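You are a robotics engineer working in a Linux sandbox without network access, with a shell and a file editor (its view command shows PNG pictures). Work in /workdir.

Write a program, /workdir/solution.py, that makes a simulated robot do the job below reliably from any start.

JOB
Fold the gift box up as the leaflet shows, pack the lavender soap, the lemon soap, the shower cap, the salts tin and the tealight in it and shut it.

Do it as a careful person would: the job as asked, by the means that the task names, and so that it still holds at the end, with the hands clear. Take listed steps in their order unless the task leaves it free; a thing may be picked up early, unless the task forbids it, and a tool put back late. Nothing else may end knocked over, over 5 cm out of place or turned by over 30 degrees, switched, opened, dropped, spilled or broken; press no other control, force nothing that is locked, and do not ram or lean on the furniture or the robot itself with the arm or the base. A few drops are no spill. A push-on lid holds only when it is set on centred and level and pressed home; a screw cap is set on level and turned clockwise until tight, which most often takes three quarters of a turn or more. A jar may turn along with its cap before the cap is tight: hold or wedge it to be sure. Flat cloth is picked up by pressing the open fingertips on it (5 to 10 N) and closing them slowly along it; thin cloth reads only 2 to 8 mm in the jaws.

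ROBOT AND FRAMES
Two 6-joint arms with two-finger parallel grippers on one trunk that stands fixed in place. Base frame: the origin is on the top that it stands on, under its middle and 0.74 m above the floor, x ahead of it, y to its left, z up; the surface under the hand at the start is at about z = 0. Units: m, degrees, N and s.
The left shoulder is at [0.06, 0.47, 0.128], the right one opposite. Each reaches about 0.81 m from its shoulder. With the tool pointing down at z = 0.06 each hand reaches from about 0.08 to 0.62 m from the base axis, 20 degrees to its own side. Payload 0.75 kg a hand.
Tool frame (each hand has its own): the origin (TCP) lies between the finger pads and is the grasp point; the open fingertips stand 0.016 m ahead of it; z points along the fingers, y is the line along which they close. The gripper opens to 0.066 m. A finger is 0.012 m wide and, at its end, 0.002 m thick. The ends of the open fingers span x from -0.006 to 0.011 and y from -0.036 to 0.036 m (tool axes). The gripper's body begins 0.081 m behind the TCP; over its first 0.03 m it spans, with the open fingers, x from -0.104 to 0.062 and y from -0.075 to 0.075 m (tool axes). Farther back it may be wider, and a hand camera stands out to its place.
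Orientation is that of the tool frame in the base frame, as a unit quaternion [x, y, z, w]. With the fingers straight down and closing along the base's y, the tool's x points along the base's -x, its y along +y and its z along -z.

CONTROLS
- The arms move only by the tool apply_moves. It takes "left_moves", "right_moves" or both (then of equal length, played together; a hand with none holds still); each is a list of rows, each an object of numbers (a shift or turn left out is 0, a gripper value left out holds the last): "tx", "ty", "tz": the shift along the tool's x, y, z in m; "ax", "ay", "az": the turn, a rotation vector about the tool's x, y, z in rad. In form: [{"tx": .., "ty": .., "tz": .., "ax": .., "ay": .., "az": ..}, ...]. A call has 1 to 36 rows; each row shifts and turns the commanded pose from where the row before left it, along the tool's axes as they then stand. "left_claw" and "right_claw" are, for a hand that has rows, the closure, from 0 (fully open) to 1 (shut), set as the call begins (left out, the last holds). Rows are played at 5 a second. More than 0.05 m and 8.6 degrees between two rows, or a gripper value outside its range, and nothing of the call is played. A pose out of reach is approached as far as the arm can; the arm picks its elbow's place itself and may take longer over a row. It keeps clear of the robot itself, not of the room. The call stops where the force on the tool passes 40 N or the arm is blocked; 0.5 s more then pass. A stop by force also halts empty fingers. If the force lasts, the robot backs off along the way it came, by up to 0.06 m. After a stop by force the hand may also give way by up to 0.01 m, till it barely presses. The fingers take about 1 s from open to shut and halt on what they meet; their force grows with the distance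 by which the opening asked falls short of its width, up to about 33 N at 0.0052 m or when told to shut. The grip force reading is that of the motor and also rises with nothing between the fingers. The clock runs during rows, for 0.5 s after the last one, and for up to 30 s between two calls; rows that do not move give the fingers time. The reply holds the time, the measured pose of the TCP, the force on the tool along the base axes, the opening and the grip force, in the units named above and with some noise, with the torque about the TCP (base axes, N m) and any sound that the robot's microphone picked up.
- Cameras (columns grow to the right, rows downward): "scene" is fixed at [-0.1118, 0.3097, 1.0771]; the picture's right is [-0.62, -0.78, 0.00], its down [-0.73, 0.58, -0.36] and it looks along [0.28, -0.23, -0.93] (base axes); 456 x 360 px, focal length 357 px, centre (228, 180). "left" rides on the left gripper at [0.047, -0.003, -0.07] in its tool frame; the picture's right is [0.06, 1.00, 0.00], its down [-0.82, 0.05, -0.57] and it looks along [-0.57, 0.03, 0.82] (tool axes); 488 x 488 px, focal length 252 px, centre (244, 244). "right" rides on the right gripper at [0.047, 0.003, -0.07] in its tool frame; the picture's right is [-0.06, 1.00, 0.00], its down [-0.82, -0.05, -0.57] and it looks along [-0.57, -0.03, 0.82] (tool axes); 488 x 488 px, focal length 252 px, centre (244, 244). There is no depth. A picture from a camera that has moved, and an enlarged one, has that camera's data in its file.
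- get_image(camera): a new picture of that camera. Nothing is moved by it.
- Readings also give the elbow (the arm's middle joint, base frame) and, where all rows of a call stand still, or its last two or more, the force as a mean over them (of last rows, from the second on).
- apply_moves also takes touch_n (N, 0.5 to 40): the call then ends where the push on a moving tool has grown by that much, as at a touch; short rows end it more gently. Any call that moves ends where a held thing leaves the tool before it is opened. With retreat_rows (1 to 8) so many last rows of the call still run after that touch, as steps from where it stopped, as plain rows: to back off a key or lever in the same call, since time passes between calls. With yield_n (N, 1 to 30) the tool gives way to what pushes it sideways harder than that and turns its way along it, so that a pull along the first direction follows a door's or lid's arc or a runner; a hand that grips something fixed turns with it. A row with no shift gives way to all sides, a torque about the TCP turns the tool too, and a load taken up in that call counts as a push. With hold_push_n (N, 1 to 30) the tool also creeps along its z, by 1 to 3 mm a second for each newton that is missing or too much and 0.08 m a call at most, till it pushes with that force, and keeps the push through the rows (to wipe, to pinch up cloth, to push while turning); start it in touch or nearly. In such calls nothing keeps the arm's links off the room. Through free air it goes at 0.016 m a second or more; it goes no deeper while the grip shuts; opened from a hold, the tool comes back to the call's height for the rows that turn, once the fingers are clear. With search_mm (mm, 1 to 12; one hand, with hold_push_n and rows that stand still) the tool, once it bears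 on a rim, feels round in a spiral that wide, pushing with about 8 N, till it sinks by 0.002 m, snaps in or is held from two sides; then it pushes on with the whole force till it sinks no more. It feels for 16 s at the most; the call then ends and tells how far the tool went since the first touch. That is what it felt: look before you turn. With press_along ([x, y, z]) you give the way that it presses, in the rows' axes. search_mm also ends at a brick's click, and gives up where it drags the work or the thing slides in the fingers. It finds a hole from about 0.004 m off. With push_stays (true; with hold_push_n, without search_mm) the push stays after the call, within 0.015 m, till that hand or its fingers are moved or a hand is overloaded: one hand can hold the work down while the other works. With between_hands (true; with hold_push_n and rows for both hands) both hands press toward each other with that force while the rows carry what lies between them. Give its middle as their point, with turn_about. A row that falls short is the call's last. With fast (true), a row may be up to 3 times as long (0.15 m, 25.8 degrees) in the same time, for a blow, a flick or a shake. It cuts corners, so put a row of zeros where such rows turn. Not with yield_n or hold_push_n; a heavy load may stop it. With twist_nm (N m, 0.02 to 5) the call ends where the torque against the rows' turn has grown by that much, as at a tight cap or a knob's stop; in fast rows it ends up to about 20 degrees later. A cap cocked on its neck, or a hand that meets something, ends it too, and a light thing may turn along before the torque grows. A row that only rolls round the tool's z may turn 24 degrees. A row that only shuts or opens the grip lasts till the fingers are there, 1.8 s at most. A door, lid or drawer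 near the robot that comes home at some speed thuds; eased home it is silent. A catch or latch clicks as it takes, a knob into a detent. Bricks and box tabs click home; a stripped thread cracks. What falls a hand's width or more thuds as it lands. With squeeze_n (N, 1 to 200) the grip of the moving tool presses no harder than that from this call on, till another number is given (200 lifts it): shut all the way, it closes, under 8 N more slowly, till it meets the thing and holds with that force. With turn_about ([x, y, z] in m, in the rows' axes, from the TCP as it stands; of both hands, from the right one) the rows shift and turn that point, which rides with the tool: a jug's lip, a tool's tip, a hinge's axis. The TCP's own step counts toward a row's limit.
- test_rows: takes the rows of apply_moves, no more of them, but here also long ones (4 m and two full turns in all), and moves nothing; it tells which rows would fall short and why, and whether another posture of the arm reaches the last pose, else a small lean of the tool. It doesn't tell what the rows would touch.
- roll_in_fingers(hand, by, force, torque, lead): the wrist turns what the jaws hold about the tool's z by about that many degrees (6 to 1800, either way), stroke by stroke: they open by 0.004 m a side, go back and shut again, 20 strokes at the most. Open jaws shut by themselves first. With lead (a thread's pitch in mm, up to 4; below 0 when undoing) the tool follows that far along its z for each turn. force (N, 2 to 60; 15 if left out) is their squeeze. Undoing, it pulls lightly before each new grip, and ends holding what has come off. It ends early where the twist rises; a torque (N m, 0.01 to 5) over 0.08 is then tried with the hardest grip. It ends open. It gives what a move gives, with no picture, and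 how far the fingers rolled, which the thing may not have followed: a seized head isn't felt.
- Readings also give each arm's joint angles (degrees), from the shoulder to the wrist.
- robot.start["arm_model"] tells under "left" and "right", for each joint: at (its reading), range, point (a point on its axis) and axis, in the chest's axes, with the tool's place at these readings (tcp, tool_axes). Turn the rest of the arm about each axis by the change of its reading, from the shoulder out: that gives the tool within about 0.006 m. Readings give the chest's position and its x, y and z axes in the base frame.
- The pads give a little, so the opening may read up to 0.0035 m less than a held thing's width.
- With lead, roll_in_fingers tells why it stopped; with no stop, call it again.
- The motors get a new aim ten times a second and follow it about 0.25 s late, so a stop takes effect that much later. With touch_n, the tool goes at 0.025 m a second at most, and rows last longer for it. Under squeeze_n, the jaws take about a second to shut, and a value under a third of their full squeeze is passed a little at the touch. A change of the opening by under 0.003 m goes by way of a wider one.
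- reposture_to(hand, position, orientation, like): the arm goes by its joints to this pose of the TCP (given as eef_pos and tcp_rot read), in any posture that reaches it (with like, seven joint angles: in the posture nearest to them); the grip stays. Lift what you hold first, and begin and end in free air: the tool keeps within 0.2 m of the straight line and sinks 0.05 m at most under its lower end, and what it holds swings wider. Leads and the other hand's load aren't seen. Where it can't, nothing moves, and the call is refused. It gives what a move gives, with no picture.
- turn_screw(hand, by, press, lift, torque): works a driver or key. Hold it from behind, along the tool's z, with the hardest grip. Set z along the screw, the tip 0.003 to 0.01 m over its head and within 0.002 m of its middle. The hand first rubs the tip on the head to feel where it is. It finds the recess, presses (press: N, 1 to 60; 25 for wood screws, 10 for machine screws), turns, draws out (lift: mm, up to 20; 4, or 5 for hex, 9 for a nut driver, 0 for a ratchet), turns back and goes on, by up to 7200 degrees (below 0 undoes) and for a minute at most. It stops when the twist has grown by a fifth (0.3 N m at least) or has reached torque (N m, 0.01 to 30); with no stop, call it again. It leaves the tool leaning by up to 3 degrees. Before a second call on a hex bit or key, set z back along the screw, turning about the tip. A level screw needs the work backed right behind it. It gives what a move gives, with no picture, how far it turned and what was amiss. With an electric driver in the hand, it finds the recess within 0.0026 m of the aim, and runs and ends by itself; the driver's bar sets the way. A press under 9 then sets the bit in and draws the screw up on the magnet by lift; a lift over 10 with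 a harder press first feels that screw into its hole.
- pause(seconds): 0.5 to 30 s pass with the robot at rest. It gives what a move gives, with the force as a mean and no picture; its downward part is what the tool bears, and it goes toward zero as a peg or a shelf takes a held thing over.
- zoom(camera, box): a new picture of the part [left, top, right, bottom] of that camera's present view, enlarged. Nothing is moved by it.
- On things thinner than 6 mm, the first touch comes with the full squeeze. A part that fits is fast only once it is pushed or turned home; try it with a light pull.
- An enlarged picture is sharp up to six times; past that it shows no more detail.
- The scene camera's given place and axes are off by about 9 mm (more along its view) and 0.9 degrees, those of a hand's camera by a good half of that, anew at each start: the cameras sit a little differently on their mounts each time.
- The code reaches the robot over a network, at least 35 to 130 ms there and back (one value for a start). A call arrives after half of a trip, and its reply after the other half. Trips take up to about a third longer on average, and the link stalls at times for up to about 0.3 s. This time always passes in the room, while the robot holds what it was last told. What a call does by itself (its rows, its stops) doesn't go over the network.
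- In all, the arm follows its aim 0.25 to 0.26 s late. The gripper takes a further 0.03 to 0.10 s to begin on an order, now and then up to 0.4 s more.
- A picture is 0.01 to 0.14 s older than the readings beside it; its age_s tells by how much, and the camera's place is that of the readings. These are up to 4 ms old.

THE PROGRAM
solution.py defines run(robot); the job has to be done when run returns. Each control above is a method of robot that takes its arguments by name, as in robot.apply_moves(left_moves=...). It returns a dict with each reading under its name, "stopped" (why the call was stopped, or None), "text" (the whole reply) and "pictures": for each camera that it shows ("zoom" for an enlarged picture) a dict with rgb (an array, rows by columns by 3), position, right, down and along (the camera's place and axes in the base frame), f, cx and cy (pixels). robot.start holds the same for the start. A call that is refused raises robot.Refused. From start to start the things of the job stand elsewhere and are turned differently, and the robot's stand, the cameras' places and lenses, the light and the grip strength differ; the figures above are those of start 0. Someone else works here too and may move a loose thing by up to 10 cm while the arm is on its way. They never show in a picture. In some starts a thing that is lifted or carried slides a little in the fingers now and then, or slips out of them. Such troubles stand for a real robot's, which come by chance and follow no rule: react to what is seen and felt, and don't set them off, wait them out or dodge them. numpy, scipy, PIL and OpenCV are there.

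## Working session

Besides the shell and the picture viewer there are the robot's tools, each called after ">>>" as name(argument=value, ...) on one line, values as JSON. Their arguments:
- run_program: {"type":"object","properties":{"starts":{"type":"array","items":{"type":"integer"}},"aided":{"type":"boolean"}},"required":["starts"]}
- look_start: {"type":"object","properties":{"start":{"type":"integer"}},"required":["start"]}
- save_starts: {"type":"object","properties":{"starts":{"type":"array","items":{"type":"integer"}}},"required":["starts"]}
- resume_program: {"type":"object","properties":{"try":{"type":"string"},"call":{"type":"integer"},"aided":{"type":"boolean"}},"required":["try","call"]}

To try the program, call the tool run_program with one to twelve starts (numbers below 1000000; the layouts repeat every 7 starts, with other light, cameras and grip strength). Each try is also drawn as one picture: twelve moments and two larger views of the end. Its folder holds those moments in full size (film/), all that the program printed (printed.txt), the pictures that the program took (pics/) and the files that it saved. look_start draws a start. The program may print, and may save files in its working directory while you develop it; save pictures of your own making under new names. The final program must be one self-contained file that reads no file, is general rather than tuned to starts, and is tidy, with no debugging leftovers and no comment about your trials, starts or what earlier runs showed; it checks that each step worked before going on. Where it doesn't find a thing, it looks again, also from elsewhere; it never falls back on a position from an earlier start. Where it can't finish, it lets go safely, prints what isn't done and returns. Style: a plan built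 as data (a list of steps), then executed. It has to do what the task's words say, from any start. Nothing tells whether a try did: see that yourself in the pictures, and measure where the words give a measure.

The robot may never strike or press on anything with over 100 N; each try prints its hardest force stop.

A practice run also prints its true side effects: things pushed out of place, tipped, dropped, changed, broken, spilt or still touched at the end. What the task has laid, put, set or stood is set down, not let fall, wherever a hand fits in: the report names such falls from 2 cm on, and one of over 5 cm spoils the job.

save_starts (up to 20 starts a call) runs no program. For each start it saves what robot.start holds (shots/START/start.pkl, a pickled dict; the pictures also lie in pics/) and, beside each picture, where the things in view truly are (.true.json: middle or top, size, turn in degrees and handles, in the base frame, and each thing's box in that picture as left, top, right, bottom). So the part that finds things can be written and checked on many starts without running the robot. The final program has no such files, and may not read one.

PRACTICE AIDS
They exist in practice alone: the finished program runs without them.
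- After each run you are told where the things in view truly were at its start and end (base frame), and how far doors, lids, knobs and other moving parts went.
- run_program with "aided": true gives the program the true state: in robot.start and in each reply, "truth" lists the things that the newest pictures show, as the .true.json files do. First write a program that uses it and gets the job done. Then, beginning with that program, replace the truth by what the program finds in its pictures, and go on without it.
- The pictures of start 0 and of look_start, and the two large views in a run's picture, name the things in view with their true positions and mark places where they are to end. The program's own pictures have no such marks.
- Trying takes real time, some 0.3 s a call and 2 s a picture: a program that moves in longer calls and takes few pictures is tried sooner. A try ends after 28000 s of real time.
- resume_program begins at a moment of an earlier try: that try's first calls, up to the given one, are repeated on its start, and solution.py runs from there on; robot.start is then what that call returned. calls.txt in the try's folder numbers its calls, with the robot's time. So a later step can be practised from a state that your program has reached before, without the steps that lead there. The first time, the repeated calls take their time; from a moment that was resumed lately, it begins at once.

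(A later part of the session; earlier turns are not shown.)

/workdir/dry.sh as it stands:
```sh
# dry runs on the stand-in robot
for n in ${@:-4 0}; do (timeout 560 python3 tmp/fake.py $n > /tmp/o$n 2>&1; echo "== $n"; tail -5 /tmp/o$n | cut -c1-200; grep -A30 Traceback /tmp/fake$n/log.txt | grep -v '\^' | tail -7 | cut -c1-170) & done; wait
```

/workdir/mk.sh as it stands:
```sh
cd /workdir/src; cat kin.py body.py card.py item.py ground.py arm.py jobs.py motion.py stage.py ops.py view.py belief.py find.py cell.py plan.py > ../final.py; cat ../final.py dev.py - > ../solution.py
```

```bash
cd /workdir; for r in $(ls -d runs/* | tail -3); do echo "== $r"; sed -n '/FORCED/,$p' $r/log.txt | grep -E "FORCED|RESULT|!!!|PART|^ \* .*(top|front)=" | cut -c1-150; done
```

```text
== runs/098_start67
FORCED 0 85
 * 172 right x1 0.87 box 270 -152 -7 e(-3 -2 0.4) front=1~1(6.7) top=36~7(16.4) inner=-0~8(13.9) 1s
 * 176 right x1 0.92 box 270 -151 -7 e(-4 -1 0.1) front=17~1(18.2) top=32~8(39.6) inner=22~8(12.8) 1s
!!! stand the front wall up and roll it over: forced kink
 * 184 right x1 0.98 box 271 -151 -7 e(-2 -1 -0.3) front=4~1(6.3) top=25~5(19.9) inner=-2~6(2.8) 1s
RESULT front 4.1~1.3 6.3 top=25(19.9) inner=-2(2.8) NOT DONE
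 * 185 scene x1 0.96 box 272 -150 -7 e(-1 0 -0.4) top=25~5(19.9) 0s
PART front stand_front 188 t430 real642 right box 272 -150 -7 e(-1 0 -0.5)
 * 207 right x2 0.95 box 271 -150 -8 e(-1 0 -0.5) front=5~1(11.6) top=26~13(24.0) inner=5~14(4.1) 2s
RESULT front 49.1~1.3 49.9 top=47(48.0) inner=4(2.9) OK
PART front roll_front 223 t490 real739 right box 271 -148 -8 e(-1 1 -0.6)
RESULT front 91.9~0.8 89.6 top=81(80.1) inner=99(99.1) OK
!!! The box is folded, packed and shut.
== runs/098_start71
FORCED 1 75
 * 189 right x1 0.88 box 219 -127 6 e(-1 -1 0.0) top=31~8(42.1) inner=28~8(16.0) 1s
!!! stand the front wall up and roll it over: forced kink
 * 197 right x1 0.92 box 221 -126 6 e(1 -1 -0.1) front=0~1(0.6) top=22~5(20.9) inner=2~5(5.7) 1s
RESULT front 0.4~1.2 0.6 top=22(20.9) inner=2(5.7) NOT DONE
PART front stand_front 201 t426 real652 right box 220 -126 6 e(0 -1 -0.1)
 * 220 right x2 0.95 box 218 -126 6 e(-2 -1 -0.1) front=0~1(7.1) top=32~12(27.5) inner=4~13(8.1) 2s
 * 233 right x1 0.91 box 218 -125 6 e(-2 0 -0.0) front=39~1(38.7) 1s
RESULT front 38.7~0.7 38.7 top=49(50.8) inner=10(8.3) OK
PART front roll_front 238 t488 real750 right box 219 -123 6 e(0 -1 0.1)
 * 255 right x1 0.88 box 219 -125 6 e(1 -4 -0.9) front=93~0(89.6) 0s
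RESULT front 93.2~0.5 89.6 top=81(80.3) inner=99(98.9) OK
!!! The box is folded, packed and shut.
== runs/098_start76
FORCED 2 110
 * 199 right x1 0.87 box 217 -101 -1 e(1 -1 0.6) top=14~5(19.9) inner=21~5(15.9) 0s
 * 203 right x1 0.90 box 218 -100 -1 e(2 0 0.7) top=81~5(85.4) inner=20~6(15.0) side+=91~1(90.5) 1s
!!! stand the front wall up and roll it over: forced kink
 * 211 right x1 0.86 box 218 -98 -1 e(3 0 0.6) front=-1~2(0.7) top=69~5(46.9) inner=-19~6(6.4) side-=90~1(89.5) 1s
RESULT front -1.0~1.6 0.7 top=69(46.9) inner=-19(6.4) NOT DONE
 * 212 scene x1 0.96 box 218 -98 -1 e(3 0 0.5) top=69~5(46.9) inner=-19~6(6.4) 0s
 * 215 right x1 0.88 box 219 -97 -2 e(4 1 0.5) top=68~5(46.9) inner=-18~6(6.4) 0s
PART front stand_front 215 t466 real713 right box 219 -97 -2 e(4 1 0.5)
!!! stand the front wall up and roll it over: stopped in row 8 (right hand): the force on the tool passed its limit at 42 N (the readings are from aft
 * 227 right x1 0.90 box 219 -86 -1 e(1 -7 1.1) front=24~1(23.2) top=68~5(47.5) inner=-19~6(6.3) front ear+=91~1(87.7) front ear-=90~1(87.5) 1s
RESULT front 24.3~1.1 23.2 top=68(47.5) inner=-19(6.3) NOT DONE
 * 228 scene x1 0.96 box 220 -78 -1 e(2 1 1.1) top=68~5(47.5) inner=-19~6(6.3) 0s
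 * 231 right x1 0.94 box 220 -78 -1 e(2 1 1.0) top=67~5(47.5) inner=-18~6(6.3) front ear+=87~1() 0s
PART front stand_front 231 t501 real760 right box 220 -78 -1 e(2 1 1.0)
RESULT front 50.8~1.4 50.2 top=49(52.0) inner=9(6.5) OK
PART front roll_front 248 t534 real810 right box 220 -77 -1 e(2 0 1.1)
!!! stand the front wall up and roll it over: stopped in row 2 (right hand): the held thing left the tool; the commanded pose is now the measured one
 * 267 right x1 0.95 box 221 -78 -0 e(3 -5 0.7) front=59~2(52.0) top=53~5(56.6) inner=23~6(30.6) 1s
RESULT front 58.5~1.9 52.0 top=53(56.6) inner=23(30.6) NOT DONE
 * 268 scene x1 0.96 box 221 -74 -0 e(3 -1 0.8) front=57~3(52.0) inner=24~6(30.6) 0s
 * 271 right x1 0.93 box 220 -75 -1 e(2 -2 0.5) front=54~1(52.0) 0s
PART front roll_front 271 t576 real876 right box 220 -75 -1 e(2 -2 0.5)
RESULT front 91.7~0.9 89.5 top=81(80.6) inner=99(98.5) OK
!!! The box is folded, packed and shut.
```

```bash
cd /workdir; sh mk.sh </dev/null; cp final.py solution.py; cp final.py old/final_099.py; rm -rf old/src_099; cp -r src old/src_099; timeout 100 sh dry.sh 4 | tail -3; grep -c -E "pickle|say\(|FORCED" solution.py
```

```text
    while s.robot.r.log: s.robot.get_image(camera=s.robot.r.log[0]['cam'])
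          ^^^^^^^^^
AttributeError: 'Fake' object has no attribute 'r'
0
grep: /tmp/fake4/log.txt: No such file or directory
```

>>> run_program(starts=[78,79,80,81,82,83,84,85,86,87,88,89], aided=false)

```text
start 78: the program ran to its end; ended at 951 s after 460 calls; force stops 0; side effects: none; picture: runs/099_start78/film.png
truly, at the start (base frame, m): gift box middle [0.151, -0.222, 0.002], turned 4.0 degrees; lavender soap middle [0.271, 0.378, 0.01], turned 110.0 degrees; gift box inside top [0.15, -0.22, 0.003], turned 4.0 degrees; lemon soap middle [0.108, 0.326, 0.01], turned -141.0 degrees; shower cap middle [0.199, 0.511, 0.009], turned 153.0 degrees; salts tin middle [0.151, 0.215, 0.01], turned 77.0 degrees; tealight middle [0.241, 0.302, 0.009], turned 86.0 degrees; gift box right front ear middle [0.287, -0.33, 0.002], turned to -0.0 degrees (shut 90.0, open 0.0); gift box inner wall middle [0.163, -0.399, 0.002], turned to -0.0 degrees (shut 90.0, open 0.0); gift box wall top middle [0.161, -0.37, 0.002], turned to -0.0 degrees (shut 90.0, open 0.0); gift box front wall middle [0.159, -0.34, 0.002], turned to -0.0 degrees (shut 90.0, open 0.0); gift box right side middle [0.278, -0.213, 0.002], turned to 0.0 degrees (shut 90.0, open 0.0); gift box left front ear middle [0.031, -0.348, 0.002], turned to -0.0 degrees (shut 90.0, open 0.0); gift box right back ear middle [0.27, -0.096, 0.002], turned to 0.0 degrees (shut 90.0, open 0.0)
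truly, at the end (base frame, m): gift box middle [0.167, -0.05, 0.002], turned 1.0 degrees; lavender soap middle [0.119, -0.005, 0.013], turned 91.0 degrees; gift box inside top [0.166, -0.049, 0.003], turned 1.0 degrees; lemon soap middle [0.108, 0.326, 0.01], turned -141.0 degrees; shower cap middle [0.136, -0.08, 0.012], turned 1.0 degrees; salts tin middle [0.209, -0.08, 0.013], turned 93.0 degrees; tealight middle [-0.109, 0.313, 0.009], turned -18.0 degrees; gift box lid flap middle [0.162, 0.276, 0.022], turned to 65.8 degrees (shut 90.0, open 0.0); gift box right lid wing middle [0.26, 0.186, 0.022], turned to 91.2 degrees (shut 90.0, open 0.0); gift box right front ear middle [0.24, -0.138, 0.028], turned to 89.6 degrees (shut 90.0, open 0.0); gift box wall top middle [0.168, -0.139, 0.055], turned to 80.9 degrees (shut 90.0, open 0.0); gift box lid middle [0.163, 0.181, 0.002], turned to -0.0 degrees (shut 90.0, open 0.0); gift box front wall middle [0.168, -0.142, 0.028], turned to 89.5 degrees (shut 90.0, open 0.0); gift box inner wall middle [0.168, -0.135, 0.03], turned to 98.3 degrees (shut 90.0, open 0.0)
truly, parts that move: gift box right front ear turns from 90 (shut) to 0 (open) degrees: -0 at the start, -36.7 to 152.4 on the way, 89.6 at the end; gift box inner wall turns from 90 (shut) to 0 (open) degrees: -0 at the start, -0 to 109.3 on the way, 98.3 at the end; gift box wall top turns from 90 (shut) to 0 (open) degrees: -0 at the start, -0 to 97.8 on the way, 80.9 at the end; gift box front wall turns from 90 (shut) to 0 (open) degrees: -0 at the start, -0 to 90.5 on the way, 89.5 at the end; gift box right side turns from 90 (shut) to 0 (open) degrees: 0 at the start, 0 to 148.8 on the way, 89.8 at the end; gift box left front ear turns from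 90 (shut) to 0 (open) degrees: -0 at the start, -18.1 to 150.5 on the way, 89.6 at the end; gift box right back ear turns from 90 (shut) to 0 (open) degrees: 0 at the start, -36.7 to 163.9 on the way, 88.2 at the end; gift box lid flap turns from 90 (shut) to 0 (open) degrees: 0 at the start, 0 to 116.6 on the way, 65.8 at the end
pack the five items: no way to get at the lemon soap
pack the five items: no way to get at the lemon soap
pack the five items: no way to get at the lemon soap
pack the five items: no way to get at the lemon soap
pack the five items: no way to get at the lemon soap
pack the five items: no way to get at the lemon soap
pack the five items: no way to get at the lemon soap
pack the five items: no way to get at the lemon soap
pack the five items: no way to get at the lemon soap
pack the five items: no way to get at the lemon soap
pack the five items: no way to get at the lemon soap
pack the five items: no way to get at the lemon soap
pack the five items: no way to get at the lemon soap
pack the five items: no way to get at the lemon soap
pack the five items: no way to get at the lemon soap
pack the five items: no way to get at the lemon soap
Stopped (trying again and again has not helped). Not done: pack the five items; see that wings and flap still stand; raise the back wall and shut the lid.

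start 79: the program ran to its end; ended at 1388 s after 686 calls; force stops 1, the hardest at 40 N; side effects: none; picture: runs/099_start79/film.png
truly, at the start (base frame, m): gift box middle [0.076, 0.246, 0.002], turned 147.0 degrees; lavender soap middle [0.069, -0.32, 0.01], turned -84.0 degrees; gift box inside top [0.075, 0.245, 0.003], turned 147.0 degrees; lemon soap middle [0.124, -0.169, 0.01], turned 20.0 degrees; shower cap middle [0.216, -0.44, 0.009], turned -2.0 degrees; salts tin middle [0.205, -0.09, 0.01], turned -101.0 degrees; tealight middle [0.041, -0.141, 0.009], turned -80.0 degrees; leaflet middle [0.457, 0.246, 0.133], turned -92.0 degrees; gift box inner wall middle [0.172, 0.396, 0.002], turned to -0.0 degrees (shut 90.0, open 0.0); gift box left front ear middle [0.247, 0.276, 0.002], turned to -0.0 degrees (shut 90.0, open 0.0); gift box wall top middle [0.156, 0.371, 0.002], turned to -0.0 degrees (shut 90.0, open 0.0); gift box front wall middle [0.14, 0.346, 0.002], turned to -0.0 degrees (shut 90.0, open 0.0); gift box left side middle [0.184, 0.177, 0.002], turned to 0.0 degrees (shut 90.0, open 0.0); socket cup middle [0.32, -0.11, 0.018], turned -98.0 degrees
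truly, at the end (base frame, m): leaflet middle [0.457, 0.246, 0.133], turned -92.0 degrees; gift box wall top middle [0.159, 0.159, 0.055], turned to 80.7 degrees (shut 90.0, open 0.0); gift box front wall middle [0.159, 0.162, 0.028], turned to 89.5 degrees (shut 90.0, open 0.0); gift box inner wall middle [0.159, 0.155, 0.03], turned to 98.5 degrees (shut 90.0, open 0.0)
truly, parts that move: gift box inner wall turns from 90 (shut) to 0 (open) degrees: -0 at the start, -0.2 to 105.6 on the way, 98.5 at the end; gift box left front ear turns from 90 (shut) to 0 (open) degrees: -0 at the start, -29.8 to 152.9 on the way, 89.6 at the end; gift box wall top turns from 90 (shut) to 0 (open) degrees: -0 at the start, -0 to 98.1 on the way, 80.7 at the end; gift box front wall turns from 90 (shut) to 0 (open) degrees: -0 at the start, -0 to 90.5 on the way, 89.5 at the end; gift box left side turns from 90 (shut) to 0 (open) degrees: 0 at the start, 0 to 147.2 on the way, 89.6 at the end; gift box left back ear turns from 90 (shut) to 0 (open) degrees: 0 at the start, -29.7 to 163.7 on the way, 89.8 at the end; gift box back wall turns from 90 (shut) to 0 (open) degrees: -0 at the start, -0.2 to 90.9 on the way, 87.7 at the end; gift box right side turns from 90 (shut) to 0 (open) degrees: 0 at the start, 0 to 157.6 on the way, 89.7 at the end
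The box is folded, packed and shut.

start 80: the program ran to its end; ended at 1038 s after 511 calls; force stops 1, the hardest at 40 N; side effects: none; picture: runs/099_start80/film.png
truly, at the start (base frame, m): gift box middle [0.202, -0.157, 0.002], turned -30.0 degrees; lavender soap middle [0.126, 0.351, 0.01], turned 108.0 degrees; gift box inside top [0.203, -0.155, 0.003], turned -30.0 degrees; lemon soap middle [0.159, 0.256, 0.01], turned -164.0 degrees; shower cap middle [0.273, 0.477, 0.009], turned 134.0 degrees; salts tin middle [0.063, 0.103, 0.01], turned 71.0 degrees; tealight middle [0.319, 0.234, 0.009], turned 76.0 degrees; gift box lid middle [0.318, 0.043, 0.002], turned to 0.0 degrees (shut 90.0, open 0.0); gift box back wall middle [0.262, -0.055, 0.002], turned to -0.0 degrees (shut 90.0, open 0.0); gift box left lid wing middle [0.218, 0.105, 0.002], turned to 0.0 degrees (shut 90.0, open 0.0); gift box right lid wing middle [0.422, -0.013, 0.002], turned to 0.0 degrees (shut 90.0, open 0.0); gift box left back ear middle [0.151, 0.009, 0.002], turned to 0.0 degrees (shut 90.0, open 0.0); gift box lid flap middle [0.373, 0.137, 0.002], turned to 0.0 degrees (shut 90.0, open 0.0); gift box right back ear middle [0.372, -0.12, 0.002], turned to 0.0 degrees (shut 90.0, open 0.0); gift box left side middle [0.091, -0.092, 0.002], turned to 0.0 degrees (shut 90.0, open 0.0); gift box right side middle [0.313, -0.221, 0.002], turned to 0.0 degrees (shut 90.0, open 0.0)
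truly, at the end (base frame, m): gift box middle [0.218, -0.025, 0.002], turned 1.0 degrees; lavender soap middle [0.17, 0.015, 0.013], turned 92.0 degrees; gift box inside top [0.218, -0.024, 0.003], turned 1.0 degrees; lemon soap middle [0.266, 0.02, 0.013], turned 91.0 degrees; shower cap middle [0.177, 0.465, 0.009], turned 146.0 degrees; salts tin middle [-0.136, 0.207, 0.01], turned -168.0 degrees; tealight middle [0.041, 0.227, 0.009], turned 15.0 degrees; gift box lid flap middle [0.214, 0.302, 0.021], turned to 62.7 degrees (shut 90.0, open 0.0); gift box right lid wing middle [0.31, 0.211, 0.022], turned to 94.1 degrees (shut 90.0, open 0.0); gift box lid middle [0.215, 0.206, 0.002], turned to -0.1 degrees (shut 90.0, open 0.0); gift box left lid wing middle [0.119, 0.208, 0.022], turned to 92.9 degrees (shut 90.0, open 0.0); gift box wall top middle [0.219, -0.114, 0.055], turned to 81.2 degrees (shut 90.0, open 0.0); gift box inner wall middle [0.219, -0.11, 0.03], turned to 97.9 degrees (shut 90.0, open 0.0)
truly, parts that move: gift box lid turns from 90 (shut) to 0 (open) degrees: 0 at the start, -0.1 to 0.4 on the way, -0.1 at the end; gift box back wall turns from 90 (shut) to 0 (open) degrees: -0 at the start, -0.1 to 3.9 on the way, 0.1 at the end; gift box left lid wing turns from 90 (shut) to 0 (open) degrees: 0 at the start, 0 to 156.8 on the way, 92.9 at the end; gift box right lid wing turns from 90 (shut) to 0 (open) degrees: 0 at the start, 0 to 159.1 on the way, 94.1 at the end; gift box left back ear turns from 90 (shut) to 0 (open) degrees: 0 at the start, -28.4 to 162.6 on the way, 87 at the end; gift box lid flap turns from 90 (shut) to 0 (open) degrees: 0 at the start, 0 to 111 on the way, 62.7 at the end; gift box right back ear turns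 from 90 (shut) to 0 (open) degrees: 0 at the start, -62 to 164.1 on the way, 88.1 at the end; gift box left side turns from 90 (shut) to 0 (open) degrees: 0 at the start, 0 to 147 on the way, 89.6 at the end
stand the front wall up and roll it over: stopped in row 3 (left hand): the force on the tool passed its limit at 40 N (the readings are from after the stop); the commanded pose is now the measured one
stand the front wall up and roll it over: stopped in row 2 (right hand): the held thing left the tool; the commanded pose is now the measured one
pack the five items: no way to get at the shower cap
pack the five items: no way to get at the shower cap
pack the five items: no way to get at the shower cap
pack the five items: no way to get at the shower cap
pack the five items: no way to get at the shower cap
pack the five items: no way to get at the shower cap
pack the five items: no way to get at the shower cap
pack the five items: no way to get at the shower cap
pack the five items: no way to get at the shower cap
pack the five items: no way to get at the shower cap
pack the five items: no way to get at the shower cap
pack the five items: no way to get at the shower cap
pack the five items: no way to get at the shower cap
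pack the five items: no way to get at the shower cap
pack the five items: no way to get at the shower cap
pack the five items: no way to get at the shower cap
pack the five items: no way to get at the shower cap
Stopped (trying again and again has not helped). Not done: pack the five items; see that wings and flap still stand; raise the back wall and shut the lid.

start 81: the program ran to its end; ended at 1171 s after 549 calls; force stops 0; side effects: none; picture: runs/099_start81/film.png
truly, at the start (base frame, m): gift box middle [0.229, -0.203, 0.002], turned -8.0 degrees; lavender soap middle [0.191, 0.353, 0.01], turned 120.0 degrees; gift box inside top [0.229, -0.201, 0.003], turned -8.0 degrees; lemon soap middle [0.132, 0.243, 0.01], turned -162.0 degrees; shower cap middle [0.236, 0.468, 0.009], turned -178.0 degrees; salts tin middle [0.221, 0.24, 0.01], turned 62.0 degrees; tealight middle [0.394, 0.271, 0.009], turned 116.0 degrees; gift box right front ear middle [0.339, -0.337, 0.002], turned to -0.0 degrees (shut 90.0, open 0.0); gift box inner wall middle [0.204, -0.379, 0.002], turned to -0.0 degrees (shut 90.0, open 0.0); gift box wall top middle [0.208, -0.35, 0.002], turned to -0.0 degrees (shut 90.0, open 0.0); gift box front wall middle [0.212, -0.32, 0.002], turned to -0.0 degrees (shut 90.0, open 0.0); gift box right side middle [0.355, -0.221, 0.002], turned to 0.0 degrees (shut 90.0, open 0.0); gift box left front ear middle [0.085, -0.301, 0.002], turned to -0.0 degrees (shut 90.0, open 0.0); gift box right back ear middle [0.372, -0.105, 0.002], turned to 0.0 degrees (shut 90.0, open 0.0); gift box lid flap middle [0.277, 0.133, 0.002], turned to 0.0 degrees (shut 90.0, open 0.0)
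truly, at the end (base frame, m): gift box wall top middle [0.207, -0.125, 0.055], turned to 81.2 degrees (shut 90.0, open 0.0); gift box inner wall middle [0.207, -0.122, 0.03], turned to 97.9 degrees (shut 90.0, open 0.0)
truly, parts that move: gift box right front ear turns from 90 (shut) to 0 (open) degrees: -0 at the start, -52.8 to 152.9 on the way, 89.6 at the end; gift box inner wall turns from 90 (shut) to 0 (open) degrees: -0 at the start, -0 to 109.6 on the way, 97.9 at the end; gift box wall top turns from 90 (shut) to 0 (open) degrees: -0 at the start, -0 to 97.3 on the way, 81.2 at the end; gift box front wall turns from 90 (shut) to 0 (open) degrees: -0 at the start, -0 to 90.5 on the way, 89.5 at the end; gift box right side turns from 90 (shut) to 0 (open) degrees: 0 at the start, 0 to 153.1 on the way, 89.8 at the end; gift box left front ear turns from 90 (shut) to 0 (open) degrees: -0 at the start, -33.8 to 151.4 on the way, 89.6 at the end; gift box right back ear turns from 90 (shut) to 0 (open) degrees: 0 at the start, -52.7 to 163.4 on the way, 89.5 at the end; gift box lid flap turns from 90 (shut) to 0 (open) degrees: 0 at the start, 0 to 113.5 on the way, 86.4 at the end
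The box is folded, packed and shut.

start 82: the program ran to its end; ended at 1273 s after 601 calls; force stops 0; side effects: none; picture: runs/099_start82/film.png
truly, at the start (base frame, m): gift box middle [0.124, 0.208, 0.002], turned 151.0 degrees; lavender soap middle [0.123, -0.231, 0.01], turned -55.0 degrees; gift box inside top [0.123, 0.206, 0.003], turned 151.0 degrees; lemon soap middle [0.263, -0.229, 0.01], turned -5.0 degrees; shower cap middle [0.236, -0.352, 0.009], turned 2.0 degrees; salts tin middle [0.196, -0.109, 0.01], turned -120.0 degrees; tealight middle [0.018, -0.215, 0.009], turned -128.0 degrees; leaflet middle [0.462, 0.185, 0.133], turned -82.0 degrees; socket cup middle [0.32, -0.11, 0.018], turned -98.0 degrees; gift box left side middle [0.236, 0.146, 0.002], turned to 0.0 degrees (shut 90.0, open 0.0); gift box left back ear middle [0.179, 0.043, 0.002], turned to 0.0 degrees (shut 90.0, open 0.0); gift box left front ear middle [0.293, 0.249, 0.002], turned to -0.0 degrees (shut 90.0, open 0.0); gift box left lid wing middle [0.113, -0.055, 0.002], turned to 0.0 degrees (shut 90.0, open 0.0); gift box back wall middle [0.067, 0.104, 0.002], turned to -0.0 degrees (shut 90.0, open 0.0); gift box front wall middle [0.181, 0.311, 0.002], turned to -0.0 degrees (shut 90.0, open 0.0); gift box lid middle [0.012, 0.005, 0.002], turned to 0.0 degrees (shut 90.0, open 0.0)
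truly, at the end (base frame, m): gift box wall top middle [0.199, 0.194, 0.055], turned to 80.7 degrees (shut 90.0, open 0.0); leaflet middle [0.462, 0.185, 0.133], turned -82.0 degrees; gift box front wall middle [0.199, 0.197, 0.028], turned to 89.5 degrees (shut 90.0, open 0.0); gift box inner wall middle [0.198, 0.19, 0.03], turned to 98.4 degrees (shut 90.0, open 0.0); gift box lid flap middle [0.198, 0.186, 0.03], turned to 86.8 degrees (shut 90.0, open 0.0); socket cup middle [0.32, -0.11, 0.018], turned -98.0 degrees
truly, parts that move: gift box left side turns from 90 (shut) to 0 (open) degrees: 0 at the start, 0 to 147.1 on the way, 89.4 at the end; gift box left back ear turns from 90 (shut) to 0 (open) degrees: 0 at the start, -29.4 to 164 on the way, 91 at the end; gift box left front ear turns from 90 (shut) to 0 (open) degrees: -0 at the start, -29.5 to 152.9 on the way, 89.6 at the end; gift box left lid wing turns from 90 (shut) to 0 (open) degrees: 0 at the start, 0 to 164.5 on the way, 97.3 at the end; gift box back wall turns from 90 (shut) to 0 (open) degrees: -0 at the start, -0.1 to 90.5 on the way, 87.8 at the end; gift box front wall turns from 90 (shut) to 0 (open) degrees: -0 at the start, -0 to 90.5 on the way, 89.5 at the end; gift box lid turns from 90 (shut) to 0 (open) degrees: 0 at the start, -2.7 to 93 on the way, 93 at the end; gift box wall top turns from 90 (shut) to 0 (open) degrees: -0 at the start, -0 to 97.6 on the way, 80.7 at the end
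The box is folded, packed and shut.

start 83: the program ran to its end; ended at 1210 s after 584 calls; force stops 0; side effects: none; picture: runs/099_start83/film.png
truly, at the start (base frame, m): gift box middle [0.168, -0.202, 0.002], turned 2.0 degrees; lavender soap middle [0.171, 0.356, 0.01], turned 118.0 degrees; gift box inside top [0.168, -0.2, 0.003], turned 2.0 degrees; lemon soap middle [0.089, 0.291, 0.01], turned 177.0 degrees; shower cap middle [0.256, 0.416, 0.009], turned 179.0 degrees; salts tin middle [0.187, 0.232, 0.01], turned 62.0 degrees; tealight middle [0.293, 0.212, 0.009], turned 121.0 degrees; gift box right front ear middle [0.3, -0.315, 0.002], turned to -0.0 degrees (shut 90.0, open 0.0); gift box inner wall middle [0.174, -0.379, 0.002], turned to -0.0 degrees (shut 90.0, open 0.0); gift box wall top middle [0.173, -0.35, 0.002], turned to -0.0 degrees (shut 90.0, open 0.0); gift box front wall middle [0.172, -0.32, 0.002], turned to -0.0 degrees (shut 90.0, open 0.0); gift box right side middle [0.296, -0.198, 0.002], turned to 0.0 degrees (shut 90.0, open 0.0); gift box lid flap middle [0.157, 0.138, 0.002], turned to 0.0 degrees (shut 90.0, open 0.0); gift box left front ear middle [0.044, -0.323, 0.002], turned to -0.0 degrees (shut 90.0, open 0.0)
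truly, at the end (base frame, m): gift box wall top middle [0.196, -0.187, 0.055], turned to 81.8 degrees (shut 90.0, open 0.0); gift box front wall middle [0.196, -0.19, 0.028], turned to 89.5 degrees (shut 90.0, open 0.0); gift box inner wall middle [0.196, -0.183, 0.029], turned to 97.4 degrees (shut 90.0, open 0.0); gift box right side middle [0.299, -0.1, 0.028], turned to 89.9 degrees (shut 90.0, open 0.0); gift box right lid wing middle [0.292, -0.096, 0.033], turned to 96.4 degrees (shut 90.0, open 0.0); gift box lid middle [0.197, -0.091, 0.054], turned to 92.8 degrees (shut 90.0, open 0.0)
truly, parts that move: gift box right front ear turns from 90 (shut) to 0 (open) degrees: -0 at the start, -68.7 to 153.5 on the way, 89.6 at the end; gift box inner wall turns from 90 (shut) to 0 (open) degrees: -0 at the start, -0 to 109.2 on the way, 97.4 at the end; gift box wall top turns from 90 (shut) to 0 (open) degrees: -0 at the start, -0 to 98.2 on the way, 81.8 at the end; gift box front wall turns from 90 (shut) to 0 (open) degrees: -0 at the start, -0 to 90.5 on the way, 89.5 at the end; gift box right side turns from 90 (shut) to 0 (open) degrees: 0 at the start, 0 to 157.9 on the way, 89.9 at the end; gift box lid flap turns from 90 (shut) to 0 (open) degrees: 0 at the start, 0 to 114.1 on the way, 87 at the end; gift box left front ear turns from 90 (shut) to 0 (open) degrees: -0 at the start, -52.1 to 152.7 on the way, 89.6 at the end; gift box right lid wing turns from 90 (shut) to 0 (open) degrees: 0 at the start, 0 to 165.6 on the way, 96.4 at the end
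The box is folded, packed and shut.

start 84: the program ran to its end; ended at 1325 s after 634 calls; force stops 0; side effects: none; picture: runs/099_start84/film.png
truly, at the start (base frame, m): gift box middle [0.054, 0.174, 0.002], turned 177.0 degrees; lavender soap middle [-0.007, -0.293, 0.01], turned -89.0 degrees; gift box inside top [0.054, 0.172, 0.003], turned 177.0 degrees; lemon soap middle [0.235, -0.161, 0.01], turned 27.0 degrees; shower cap middle [0.214, -0.365, 0.009], turned -2.0 degrees; salts tin middle [0.139, -0.264, 0.01], turned -96.0 degrees; tealight middle [0.06, -0.262, 0.009], turned -76.0 degrees; leaflet middle [0.428, 0.255, 0.133], turned -89.0 degrees; socket cup middle [0.32, -0.11, 0.018], turned -98.0 degrees; gift box left front ear middle [0.187, 0.285, 0.002], turned to -0.0 degrees (shut 90.0, open 0.0)
truly, at the end (base frame, m): leaflet middle [0.428, 0.255, 0.133], turned -89.0 degrees; gift box wall top middle [0.17, 0.144, 0.055], turned to 81.7 degrees (shut 90.0, open 0.0); gift box inner wall middle [0.17, 0.14, 0.029], turned to 97.5 degrees (shut 90.0, open 0.0)
truly, parts that move: gift box left front ear turns from 90 (shut) to 0 (open) degrees: -0 at the start, -37.9 to 151.8 on the way, 89.6 at the end; gift box left side turns from 90 (shut) to 0 (open) degrees: 0 at the start, 0 to 149.1 on the way, 89.7 at the end; gift box front wall turns from 90 (shut) to 0 (open) degrees: -0 at the start, -0 to 90.5 on the way, 89.5 at the end; gift box wall top turns from 90 (shut) to 0 (open) degrees: -0 at the start, -0 to 98.1 on the way, 81.7 at the end; gift box inner wall turns from 90 (shut) to 0 (open) degrees: -0 at the start, -0 to 109.3 on the way, 97.5 at the end; gift box left back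 ear turns from 90 (shut) to 0 (open) degrees: 0 at the start, -37.9 to 162.3 on the way, 89.5 at the end; gift box left lid wing turns from 90 (shut) to 0 (open) degrees: 0 at the start, 0 to 161 on the way, 89.7 at the end; gift box back wall turns from 90 (shut) to 0 (open) degrees: -0 at the start, -0.1 to 90.5 on the way, 87.8 at the end
raise the back wall and shut the lid: the lid has sprung open
raise the back wall and shut the lid: there is no room for the fingers
raise the back wall and shut the lid: there is no room for the fingers
raise the back wall and shut the lid: there is no room for the fingers
raise the back wall and shut the lid: there is no room for the fingers
raise the back wall and shut the lid: there is no room for the fingers
raise the back wall and shut the lid: there is no room for the fingers
raise the back wall and shut the lid: there is no room for the fingers
raise the back wall and shut the lid: there is no room for the fingers
raise the back wall and shut the lid: there is no room for the fingers
raise the back wall and shut the lid: there is no room for the fingers
raise the back wall and shut the lid: there is no room for the fingers
raise the back wall and shut the lid: there is no room for the fingers
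raise the back wall and shut the lid: there is no room for the fingers
raise the back wall and shut the lid: there is no room for the fingers
Stopped (trying again and again has not helped). Not done: raise the back wall and shut the lid.

start 85: the program ran to its end; ended at 1699 s after 721 calls; force stops 0; side effects: none; picture: runs/099_start85/film.png
truly, at the start (base frame, m): gift box middle [0.151, -0.222, 0.002], turned 4.0 degrees; lavender soap middle [0.271, 0.378, 0.01], turned 110.0 degrees; gift box inside top [0.15, -0.22, 0.003], turned 4.0 degrees; lemon soap middle [0.108, 0.326, 0.01], turned -141.0 degrees; shower cap middle [0.199, 0.511, 0.009], turned 153.0 degrees; salts tin middle [0.151, 0.215, 0.01], turned 77.0 degrees; tealight middle [0.241, 0.302, 0.009], turned 86.0 degrees; gift box right front ear middle [0.287, -0.33, 0.002], turned to -0.0 degrees (shut 90.0, open 0.0); gift box inner wall middle [0.163, -0.399, 0.002], turned to -0.0 degrees (shut 90.0, open 0.0); gift box wall top middle [0.161, -0.37, 0.002], turned to -0.0 degrees (shut 90.0, open 0.0); gift box front wall middle [0.159, -0.34, 0.002], turned to -0.0 degrees (shut 90.0, open 0.0); gift box right side middle [0.278, -0.213, 0.002], turned to 0.0 degrees (shut 90.0, open 0.0); gift box left front ear middle [0.031, -0.348, 0.002], turned to -0.0 degrees (shut 90.0, open 0.0); gift box lid flap middle [0.126, 0.117, 0.002], turned to 0.0 degrees (shut 90.0, open 0.0); gift box right back ear middle [0.27, -0.096, 0.002], turned to 0.0 degrees (shut 90.0, open 0.0)
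truly, at the end (base frame, m): gift box middle [0.199, -0.047, 0.002], turned -1.0 degrees; lavender soap middle [0.271, 0.378, 0.01], turned 110.0 degrees; gift box inside top [0.199, -0.045, 0.003], turned -1.0 degrees; lemon soap middle [0.291, 0.47, 0.01], turned -90.0 degrees; shower cap middle [0.199, 0.511, 0.009], turned 153.0 degrees; salts tin middle [-0.051, 0.275, 0.01], turned 48.0 degrees; tealight middle [-0.11, 0.314, 0.009], turned -18.0 degrees; gift box lid flap middle [0.203, 0.293, 0.002], turned to 0.4 degrees (shut 90.0, open 0.0); gift box wall top middle [0.198, -0.171, 0.047], turned to 34.1 degrees (shut 90.0, open 0.0); gift box right lid wing middle [0.32, 0.187, 0.002], turned to 0.1 degrees (shut 90.0, open 0.0); gift box inner wall middle [0.198, -0.146, 0.057], turned to 79.0 degrees (shut 90.0, open 0.0); gift box lid middle [0.202, 0.185, 0.002], turned to -0.0 degrees (shut 90.0, open 0.0); gift box right front ear middle [0.271, -0.137, 0.029], turned to 87.5 degrees (shut 90.0, open 0.0); gift box front wall middle [0.198, -0.155, 0.023], turned to 51.8 degrees (shut 90.0, open 0.0)
truly, parts that move: gift box right front ear turns from 90 (shut) to 0 (open) degrees: -0 at the start, -54 to 152.3 on the way, 87.5 at the end; gift box inner wall turns from 90 (shut) to 0 (open) degrees: -0 at the start, -0.1 to 134.8 on the way, 79 at the end; gift box wall top turns from 90 (shut) to 0 (open) degrees: -0 at the start, -0 to 59.7 on the way, 34.1 at the end; gift box front wall turns from 90 (shut) to 0 (open) degrees: -0 at the start, -0 to 90.6 on the way, 51.8 at the end; gift box right side turns from 90 (shut) to 0 (open) degrees: 0 at the start, 0 to 153.5 on the way, 88.7 at the end; gift box left front ear turns from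 90 (shut) to 0 (open) degrees: -0 at the start, -41.4 to 152.1 on the way, 87.3 at the end; gift box lid flap turns from 90 (shut) to 0 (open) degrees: 0 at the start, 0 to 0.9 on the way, 0.4 at the end; gift box right back ear turns from 90 (shut) to 0 (open) degrees: 0 at the start, -53.9 to 164.5 on the way, 93 at the end
stand the front wall up and roll it over: stopped in row 2 (right hand): the held thing left the tool; the commanded pose is now the measured one
Stopped (trying again and again has not helped). Not done: stand the front wall up and roll it over; fold the lid's wings and flap up; pack the five items; see that wings and flap still stand; raise the back wall and shut the lid.

start 86: the program ran to its end; ended at 1524 s after 714 calls; force stops 0; side effects: none; picture: runs/099_start86/film.png
truly, at the start (base frame, m): gift box middle [0.076, 0.246, 0.002], turned 147.0 degrees; lavender soap middle [0.069, -0.32, 0.01], turned -84.0 degrees; gift box inside top [0.075, 0.245, 0.003], turned 147.0 degrees; lemon soap middle [0.124, -0.169, 0.01], turned 20.0 degrees; shower cap middle [0.216, -0.44, 0.009], turned -2.0 degrees; salts tin middle [0.205, -0.09, 0.01], turned -101.0 degrees; tealight middle [0.041, -0.141, 0.009], turned -80.0 degrees; leaflet middle [0.457, 0.246, 0.133], turned -92.0 degrees; gift box inner wall middle [0.172, 0.396, 0.002], turned to -0.0 degrees (shut 90.0, open 0.0); gift box left front ear middle [0.247, 0.276, 0.002], turned to -0.0 degrees (shut 90.0, open 0.0); gift box wall top middle [0.156, 0.371, 0.002], turned to -0.0 degrees (shut 90.0, open 0.0); gift box front wall middle [0.14, 0.346, 0.002], turned to -0.0 degrees (shut 90.0, open 0.0); gift box left side middle [0.184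, 0.177, 0.002], turned to 0.0 degrees (shut 90.0, open 0.0); socket cup middle [0.32, -0.11, 0.018], turned -98.0 degrees
truly, at the end (base frame, m): leaflet middle [0.457, 0.246, 0.133], turned -92.0 degrees; gift box wall top middle [0.192, 0.136, 0.055], turned to 81.0 degrees (shut 90.0, open 0.0); gift box front wall middle [0.192, 0.139, 0.028], turned to 89.5 degrees (shut 90.0, open 0.0); gift box inner wall middle [0.191, 0.132, 0.03], turned to 98.1 degrees (shut 90.0, open 0.0); gift box lid flap middle [0.191, 0.128, 0.029], turned to 86.3 degrees (shut 90.0, open 0.0)
truly, parts that move: gift box inner wall turns from 90 (shut) to 0 (open) degrees: -0 at the start, -0 to 109.4 on the way, 98.1 at the end; gift box left front ear turns from 90 (shut) to 0 (open) degrees: -0 at the start, -70.1 to 154.7 on the way, 89.6 at the end; gift box wall top turns from 90 (shut) to 0 (open) degrees: -0 at the start, -0 to 97.9 on the way, 81 at the end; gift box front wall turns from 90 (shut) to 0 (open) degrees: -0 at the start, -0 to 90.5 on the way, 89.5 at the end; gift box left side turns from 90 (shut) to 0 (open) degrees: 0 at the start, 0 to 158.3 on the way, 90.2 at the end; gift box left back ear turns from 90 (shut) to 0 (open) degrees: 0 at the start, -70.1 to 163.8 on the way, 89.5 at the end; gift box back wall turns from 90 (shut) to 0 (open) degrees: -0 at the start, -0.2 to 90.5 on the way, 87.7 at the end; gift box right side turns from 90 (shut) to 0 (open) degrees: 0 at the start, 0 to 153.7 on the way, 90.1 at the end
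The box is folded, packed and shut.

start 87: the program ran to its end; ended at 1201 s after 570 calls; force stops 0; side effects: none; picture: runs/099_start87/film.png
truly, at the start (base frame, m): gift box middle [0.202, -0.157, 0.002], turned -30.0 degrees; lavender soap middle [0.126, 0.351, 0.01], turned 108.0 degrees; gift box inside top [0.203, -0.155, 0.003], turned -30.0 degrees; lemon soap middle [0.159, 0.256, 0.01], turned -164.0 degrees; shower cap middle [0.273, 0.477, 0.009], turned 134.0 degrees; salts tin middle [0.063, 0.103, 0.01], turned 71.0 degrees; tealight middle [0.319, 0.234, 0.009], turned 76.0 degrees; gift box right front ear middle [0.254, -0.323, 0.002], turned to -0.0 degrees (shut 90.0, open 0.0); gift box lid flap middle [0.373, 0.137, 0.002], turned to 0.0 degrees (shut 90.0, open 0.0); gift box right side middle [0.313, -0.221, 0.002], turned to 0.0 degrees (shut 90.0, open 0.0); gift box left lid wing middle [0.218, 0.105, 0.002], turned to 0.0 degrees (shut 90.0, open 0.0); gift box inner wall middle [0.113, -0.31, 0.002], turned to -0.0 degrees (shut 90.0, open 0.0); gift box wall top middle [0.128, -0.285, 0.002], turned to -0.0 degrees (shut 90.0, open 0.0); gift box front wall middle [0.143, -0.259, 0.002], turned to -0.0 degrees (shut 90.0, open 0.0); gift box lid middle [0.318, 0.043, 0.002], turned to 0.0 degrees (shut 90.0, open 0.0); gift box right back ear middle [0.372, -0.12, 0.002], turned to 0.0 degrees (shut 90.0, open 0.0)
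truly, at the end (base frame, m): gift box wall top middle [0.191, -0.139, 0.055], turned to 81.3 degrees (shut 90.0, open 0.0); gift box front wall middle [0.191, -0.142, 0.028], turned to 89.5 degrees (shut 90.0, open 0.0); gift box lid flap middle [0.191, -0.13, 0.03], turned to 86.6 degrees (shut 90.0, open 0.0)
truly, parts that move: gift box right front ear turns from 90 (shut) to 0 (open) degrees: -0 at the start, -57.7 to 153.5 on the way, 88 at the end; gift box lid flap turns from 90 (shut) to 0 (open) degrees: 0 at the start, 0 to 116.6 on the way, 86.6 at the end; gift box right side turns from 90 (shut) to 0 (open) degrees: 0 at the start, 0 to 154.5 on the way, 90.7 at the end; gift box left lid wing turns from 90 (shut) to 0 (open) degrees: 0 at the start, 0 to 161.6 on the way, 89.1 at the end; gift box inner wall turns from 90 (shut) to 0 (open) degrees: -0 at the start, -0 to 100.4 on the way, 97.9 at the end; gift box wall top turns from 90 (shut) to 0 (open) degrees: -0 at the start, -0 to 97.2 on the way, 81.3 at the end; gift box front wall turns from 90 (shut) to 0 (open) degrees: -0 at the start, -0 to 90.5 on the way, 89.5 at the end; gift box lid turns from 90 (shut) to 0 (open) degrees: 0 at the start, -3.1 to 93.2 on the way, 93.2 at the end
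The box is folded, packed and shut.

start 88: the program ran to its end; ended at 1276 s after 567 calls; force stops 0; side effects: none; picture: runs/099_start88/film.png
truly, at the start (base frame, m): gift box middle [0.229, -0.203, 0.002], turned -8.0 degrees; lavender soap middle [0.191, 0.353, 0.01], turned 120.0 degrees; gift box inside top [0.229, -0.201, 0.003], turned -8.0 degrees; lemon soap middle [0.132, 0.243, 0.01], turned -162.0 degrees; shower cap middle [0.236, 0.468, 0.009], turned -178.0 degrees; salts tin middle [0.221, 0.24, 0.01], turned 62.0 degrees; tealight middle [0.394, 0.271, 0.009], turned 116.0 degrees; gift box right front ear middle [0.339, -0.337, 0.002], turned to -0.0 degrees (shut 90.0, open 0.0); gift box inner wall middle [0.204, -0.379, 0.002], turned to -0.0 degrees (shut 90.0, open 0.0); gift box wall top middle [0.208, -0.35, 0.002], turned to -0.0 degrees (shut 90.0, open 0.0); gift box front wall middle [0.212, -0.32, 0.002], turned to -0.0 degrees (shut 90.0, open 0.0); gift box right side middle [0.355, -0.221, 0.002], turned to 0.0 degrees (shut 90.0, open 0.0); gift box left front ear middle [0.085, -0.301, 0.002], turned to -0.0 degrees (shut 90.0, open 0.0); gift box right back ear middle [0.372, -0.105, 0.002], turned to 0.0 degrees (shut 90.0, open 0.0); gift box lid flap middle [0.277, 0.133, 0.002], turned to 0.0 degrees (shut 90.0, open 0.0)
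truly, at the end (base frame, m): gift box wall top middle [0.214, -0.131, 0.055], turned to 80.7 degrees (shut 90.0, open 0.0); gift box inner wall middle [0.214, -0.127, 0.03], turned to 98.4 degrees (shut 90.0, open 0.0)
truly, parts that move: gift box right front ear turns from 90 (shut) to 0 (open) degrees: -0 at the start, -49.1 to 153.2 on the way, 89.6 at the end; gift box inner wall turns from 90 (shut) to 0 (open) degrees: -0 at the start, -0 to 100.5 on the way, 98.4 at the end; gift box wall top turns from 90 (shut) to 0 (open) degrees: -0 at the start, -0 to 97.3 on the way, 80.7 at the end; gift box front wall turns from 90 (shut) to 0 (open) degrees: -0 at the start, -0 to 90.5 on the way, 89.5 at the end; gift box right side turns from 90 (shut) to 0 (open) degrees: 0 at the start, 0 to 152 on the way, 89.8 at the end; gift box left front ear turns from 90 (shut) to 0 (open) degrees: -0 at the start, -35.3 to 154.4 on the way, 89.6 at the end; gift box right back ear turns from 90 (shut) to 0 (open) degrees: 0 at the start, -49 to 163.7 on the way, 89.5 at the end; gift box lid flap turns from 90 (shut) to 0 (open) degrees: 0 at the start, 0 to 115.7 on the way, 86.4 at the end
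The box is folded, packed and shut.

start 89: the program ran to its end; ended at 1473 s after 714 calls; force stops 0; side effects: none; picture: runs/099_start89/film.png
truly, at the start (base frame, m): gift box middle [0.124, 0.208, 0.002], turned 151.0 degrees; lavender soap middle [0.123, -0.231, 0.01], turned -55.0 degrees; gift box inside top [0.123, 0.206, 0.003], turned 151.0 degrees; lemon soap middle [0.263, -0.229, 0.01], turned -5.0 degrees; shower cap middle [0.236, -0.352, 0.009], turned 2.0 degrees; salts tin middle [0.196, -0.109, 0.01], turned -120.0 degrees; tealight middle [0.018, -0.215, 0.009], turned -128.0 degrees; leaflet middle [0.462, 0.185, 0.133], turned -82.0 degrees; socket cup middle [0.32, -0.11, 0.018], turned -98.0 degrees; gift box left side middle [0.236, 0.146, 0.002], turned to 0.0 degrees (shut 90.0, open 0.0); gift box left back ear middle [0.179, 0.043, 0.002], turned to 0.0 degrees (shut 90.0, open 0.0); gift box left front ear middle [0.293, 0.249, 0.002], turned to -0.0 degrees (shut 90.0, open 0.0); gift box left lid wing middle [0.113, -0.055, 0.002], turned to 0.0 degrees (shut 90.0, open 0.0); gift box back wall middle [0.067, 0.104, 0.002], turned to -0.0 degrees (shut 90.0, open 0.0); gift box front wall middle [0.181, 0.311, 0.002], turned to -0.0 degrees (shut 90.0, open 0.0); gift box lid middle [0.012, 0.005, 0.002], turned to 0.0 degrees (shut 90.0, open 0.0)
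truly, at the end (base frame, m): leaflet middle [0.462, 0.185, 0.133], turned -82.0 degrees; gift box wall top middle [0.163, 0.148, 0.055], turned to 80.9 degrees (shut 90.0, open 0.0); gift box front wall middle [0.163, 0.152, 0.028], turned to 89.5 degrees (shut 90.0, open 0.0); gift box inner wall middle [0.163, 0.145, 0.03], turned to 98.2 degrees (shut 90.0, open 0.0); gift box lid flap middle [0.163, 0.14, 0.029], turned to 86.6 degrees (shut 90.0, open 0.0); socket cup middle [0.32, -0.11, 0.018], turned -98.0 degrees
truly, parts that move: gift box left side turns from 90 (shut) to 0 (open) degrees: 0 at the start, 0 to 148 on the way, 89.5 at the end; gift box left back ear turns from 90 (shut) to 0 (open) degrees: 0 at the start, -33.2 to 164.5 on the way, 90.1 at the end; gift box left front ear turns from 90 (shut) to 0 (open) degrees: -0 at the start, -33.3 to 151.5 on the way, 89.6 at the end; gift box left lid wing turns from 90 (shut) to 0 (open) degrees: 0 at the start, 0 to 164.1 on the way, 89.5 at the end; gift box back wall turns from 90 (shut) to 0 (open) degrees: -0 at the start, -0.1 to 90.6 on the way, 87.7 at the end; gift box front wall turns from 90 (shut) to 0 (open) degrees: -0 at the start, -0 to 90.5 on the way, 89.5 at the end; gift box lid turns from 90 (shut) to 0 (open) degrees: 0 at the start, -3.9 to 93.3 on the way, 93.3 at the end; gift box wall top turns from 90 (shut) to 0 (open) degrees: -0 at the start, -0 to 96.9 on the way, 80.9 at the end
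raise the back wall and shut the lid: a pose was out of reach
The box is folded, packed and shut.
```

```bash
cd /workdir; cmp solution.py old/final_099.py && echo same; wc solution.py; ls src; ls runs | tail -15; ls runs/099_start84; cat runs/099_start84/printed.txt | tail -40
```

```text
same
  2697  17219 137205 solution.py
arm.py
belief.py
body.py
card.py
cell.py
dev.py
find.py
ground.py
item.py
jobs.py
kin.py
motion.py
ops.py
plan.py
stage.py
view.py
098_start67
098_start71
098_start76
099_start78
099_start79
099_start80
099_start81
099_start82
099_start83
099_start84
099_start85
099_start86
099_start87
099_start88
099_start89
calls.txt
film
film.png
pics
printed.txt
solution.py
raise the back wall and shut the lid: the lid has sprung open
raise the back wall and shut the lid: there is no room for the fingers
raise the back wall and shut the lid: there is no room for the fingers
raise the back wall and shut the lid: there is no room for the fingers
raise the back wall and shut the lid: there is no room for the fingers
raise the back wall and shut the lid: there is no room for the fingers
raise the back wall and shut the lid: there is no room for the fingers
raise the back wall and shut the lid: there is no room for the fingers
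raise the back wall and shut the lid: there is no room for the fingers
raise the back wall and shut the lid: there is no room for the fingers
raise the back wall and shut the lid: there is no room for the fingers
raise the back wall and shut the lid: there is no room for the fingers
raise the back wall and shut the lid: there is no room for the fingers
raise the back wall and shut the lid: there is no room for the fingers
raise the back wall and shut the lid: there is no room for the fingers
Stopped (trying again and again has not helped). Not done: raise the back wall and shut the lid.
```

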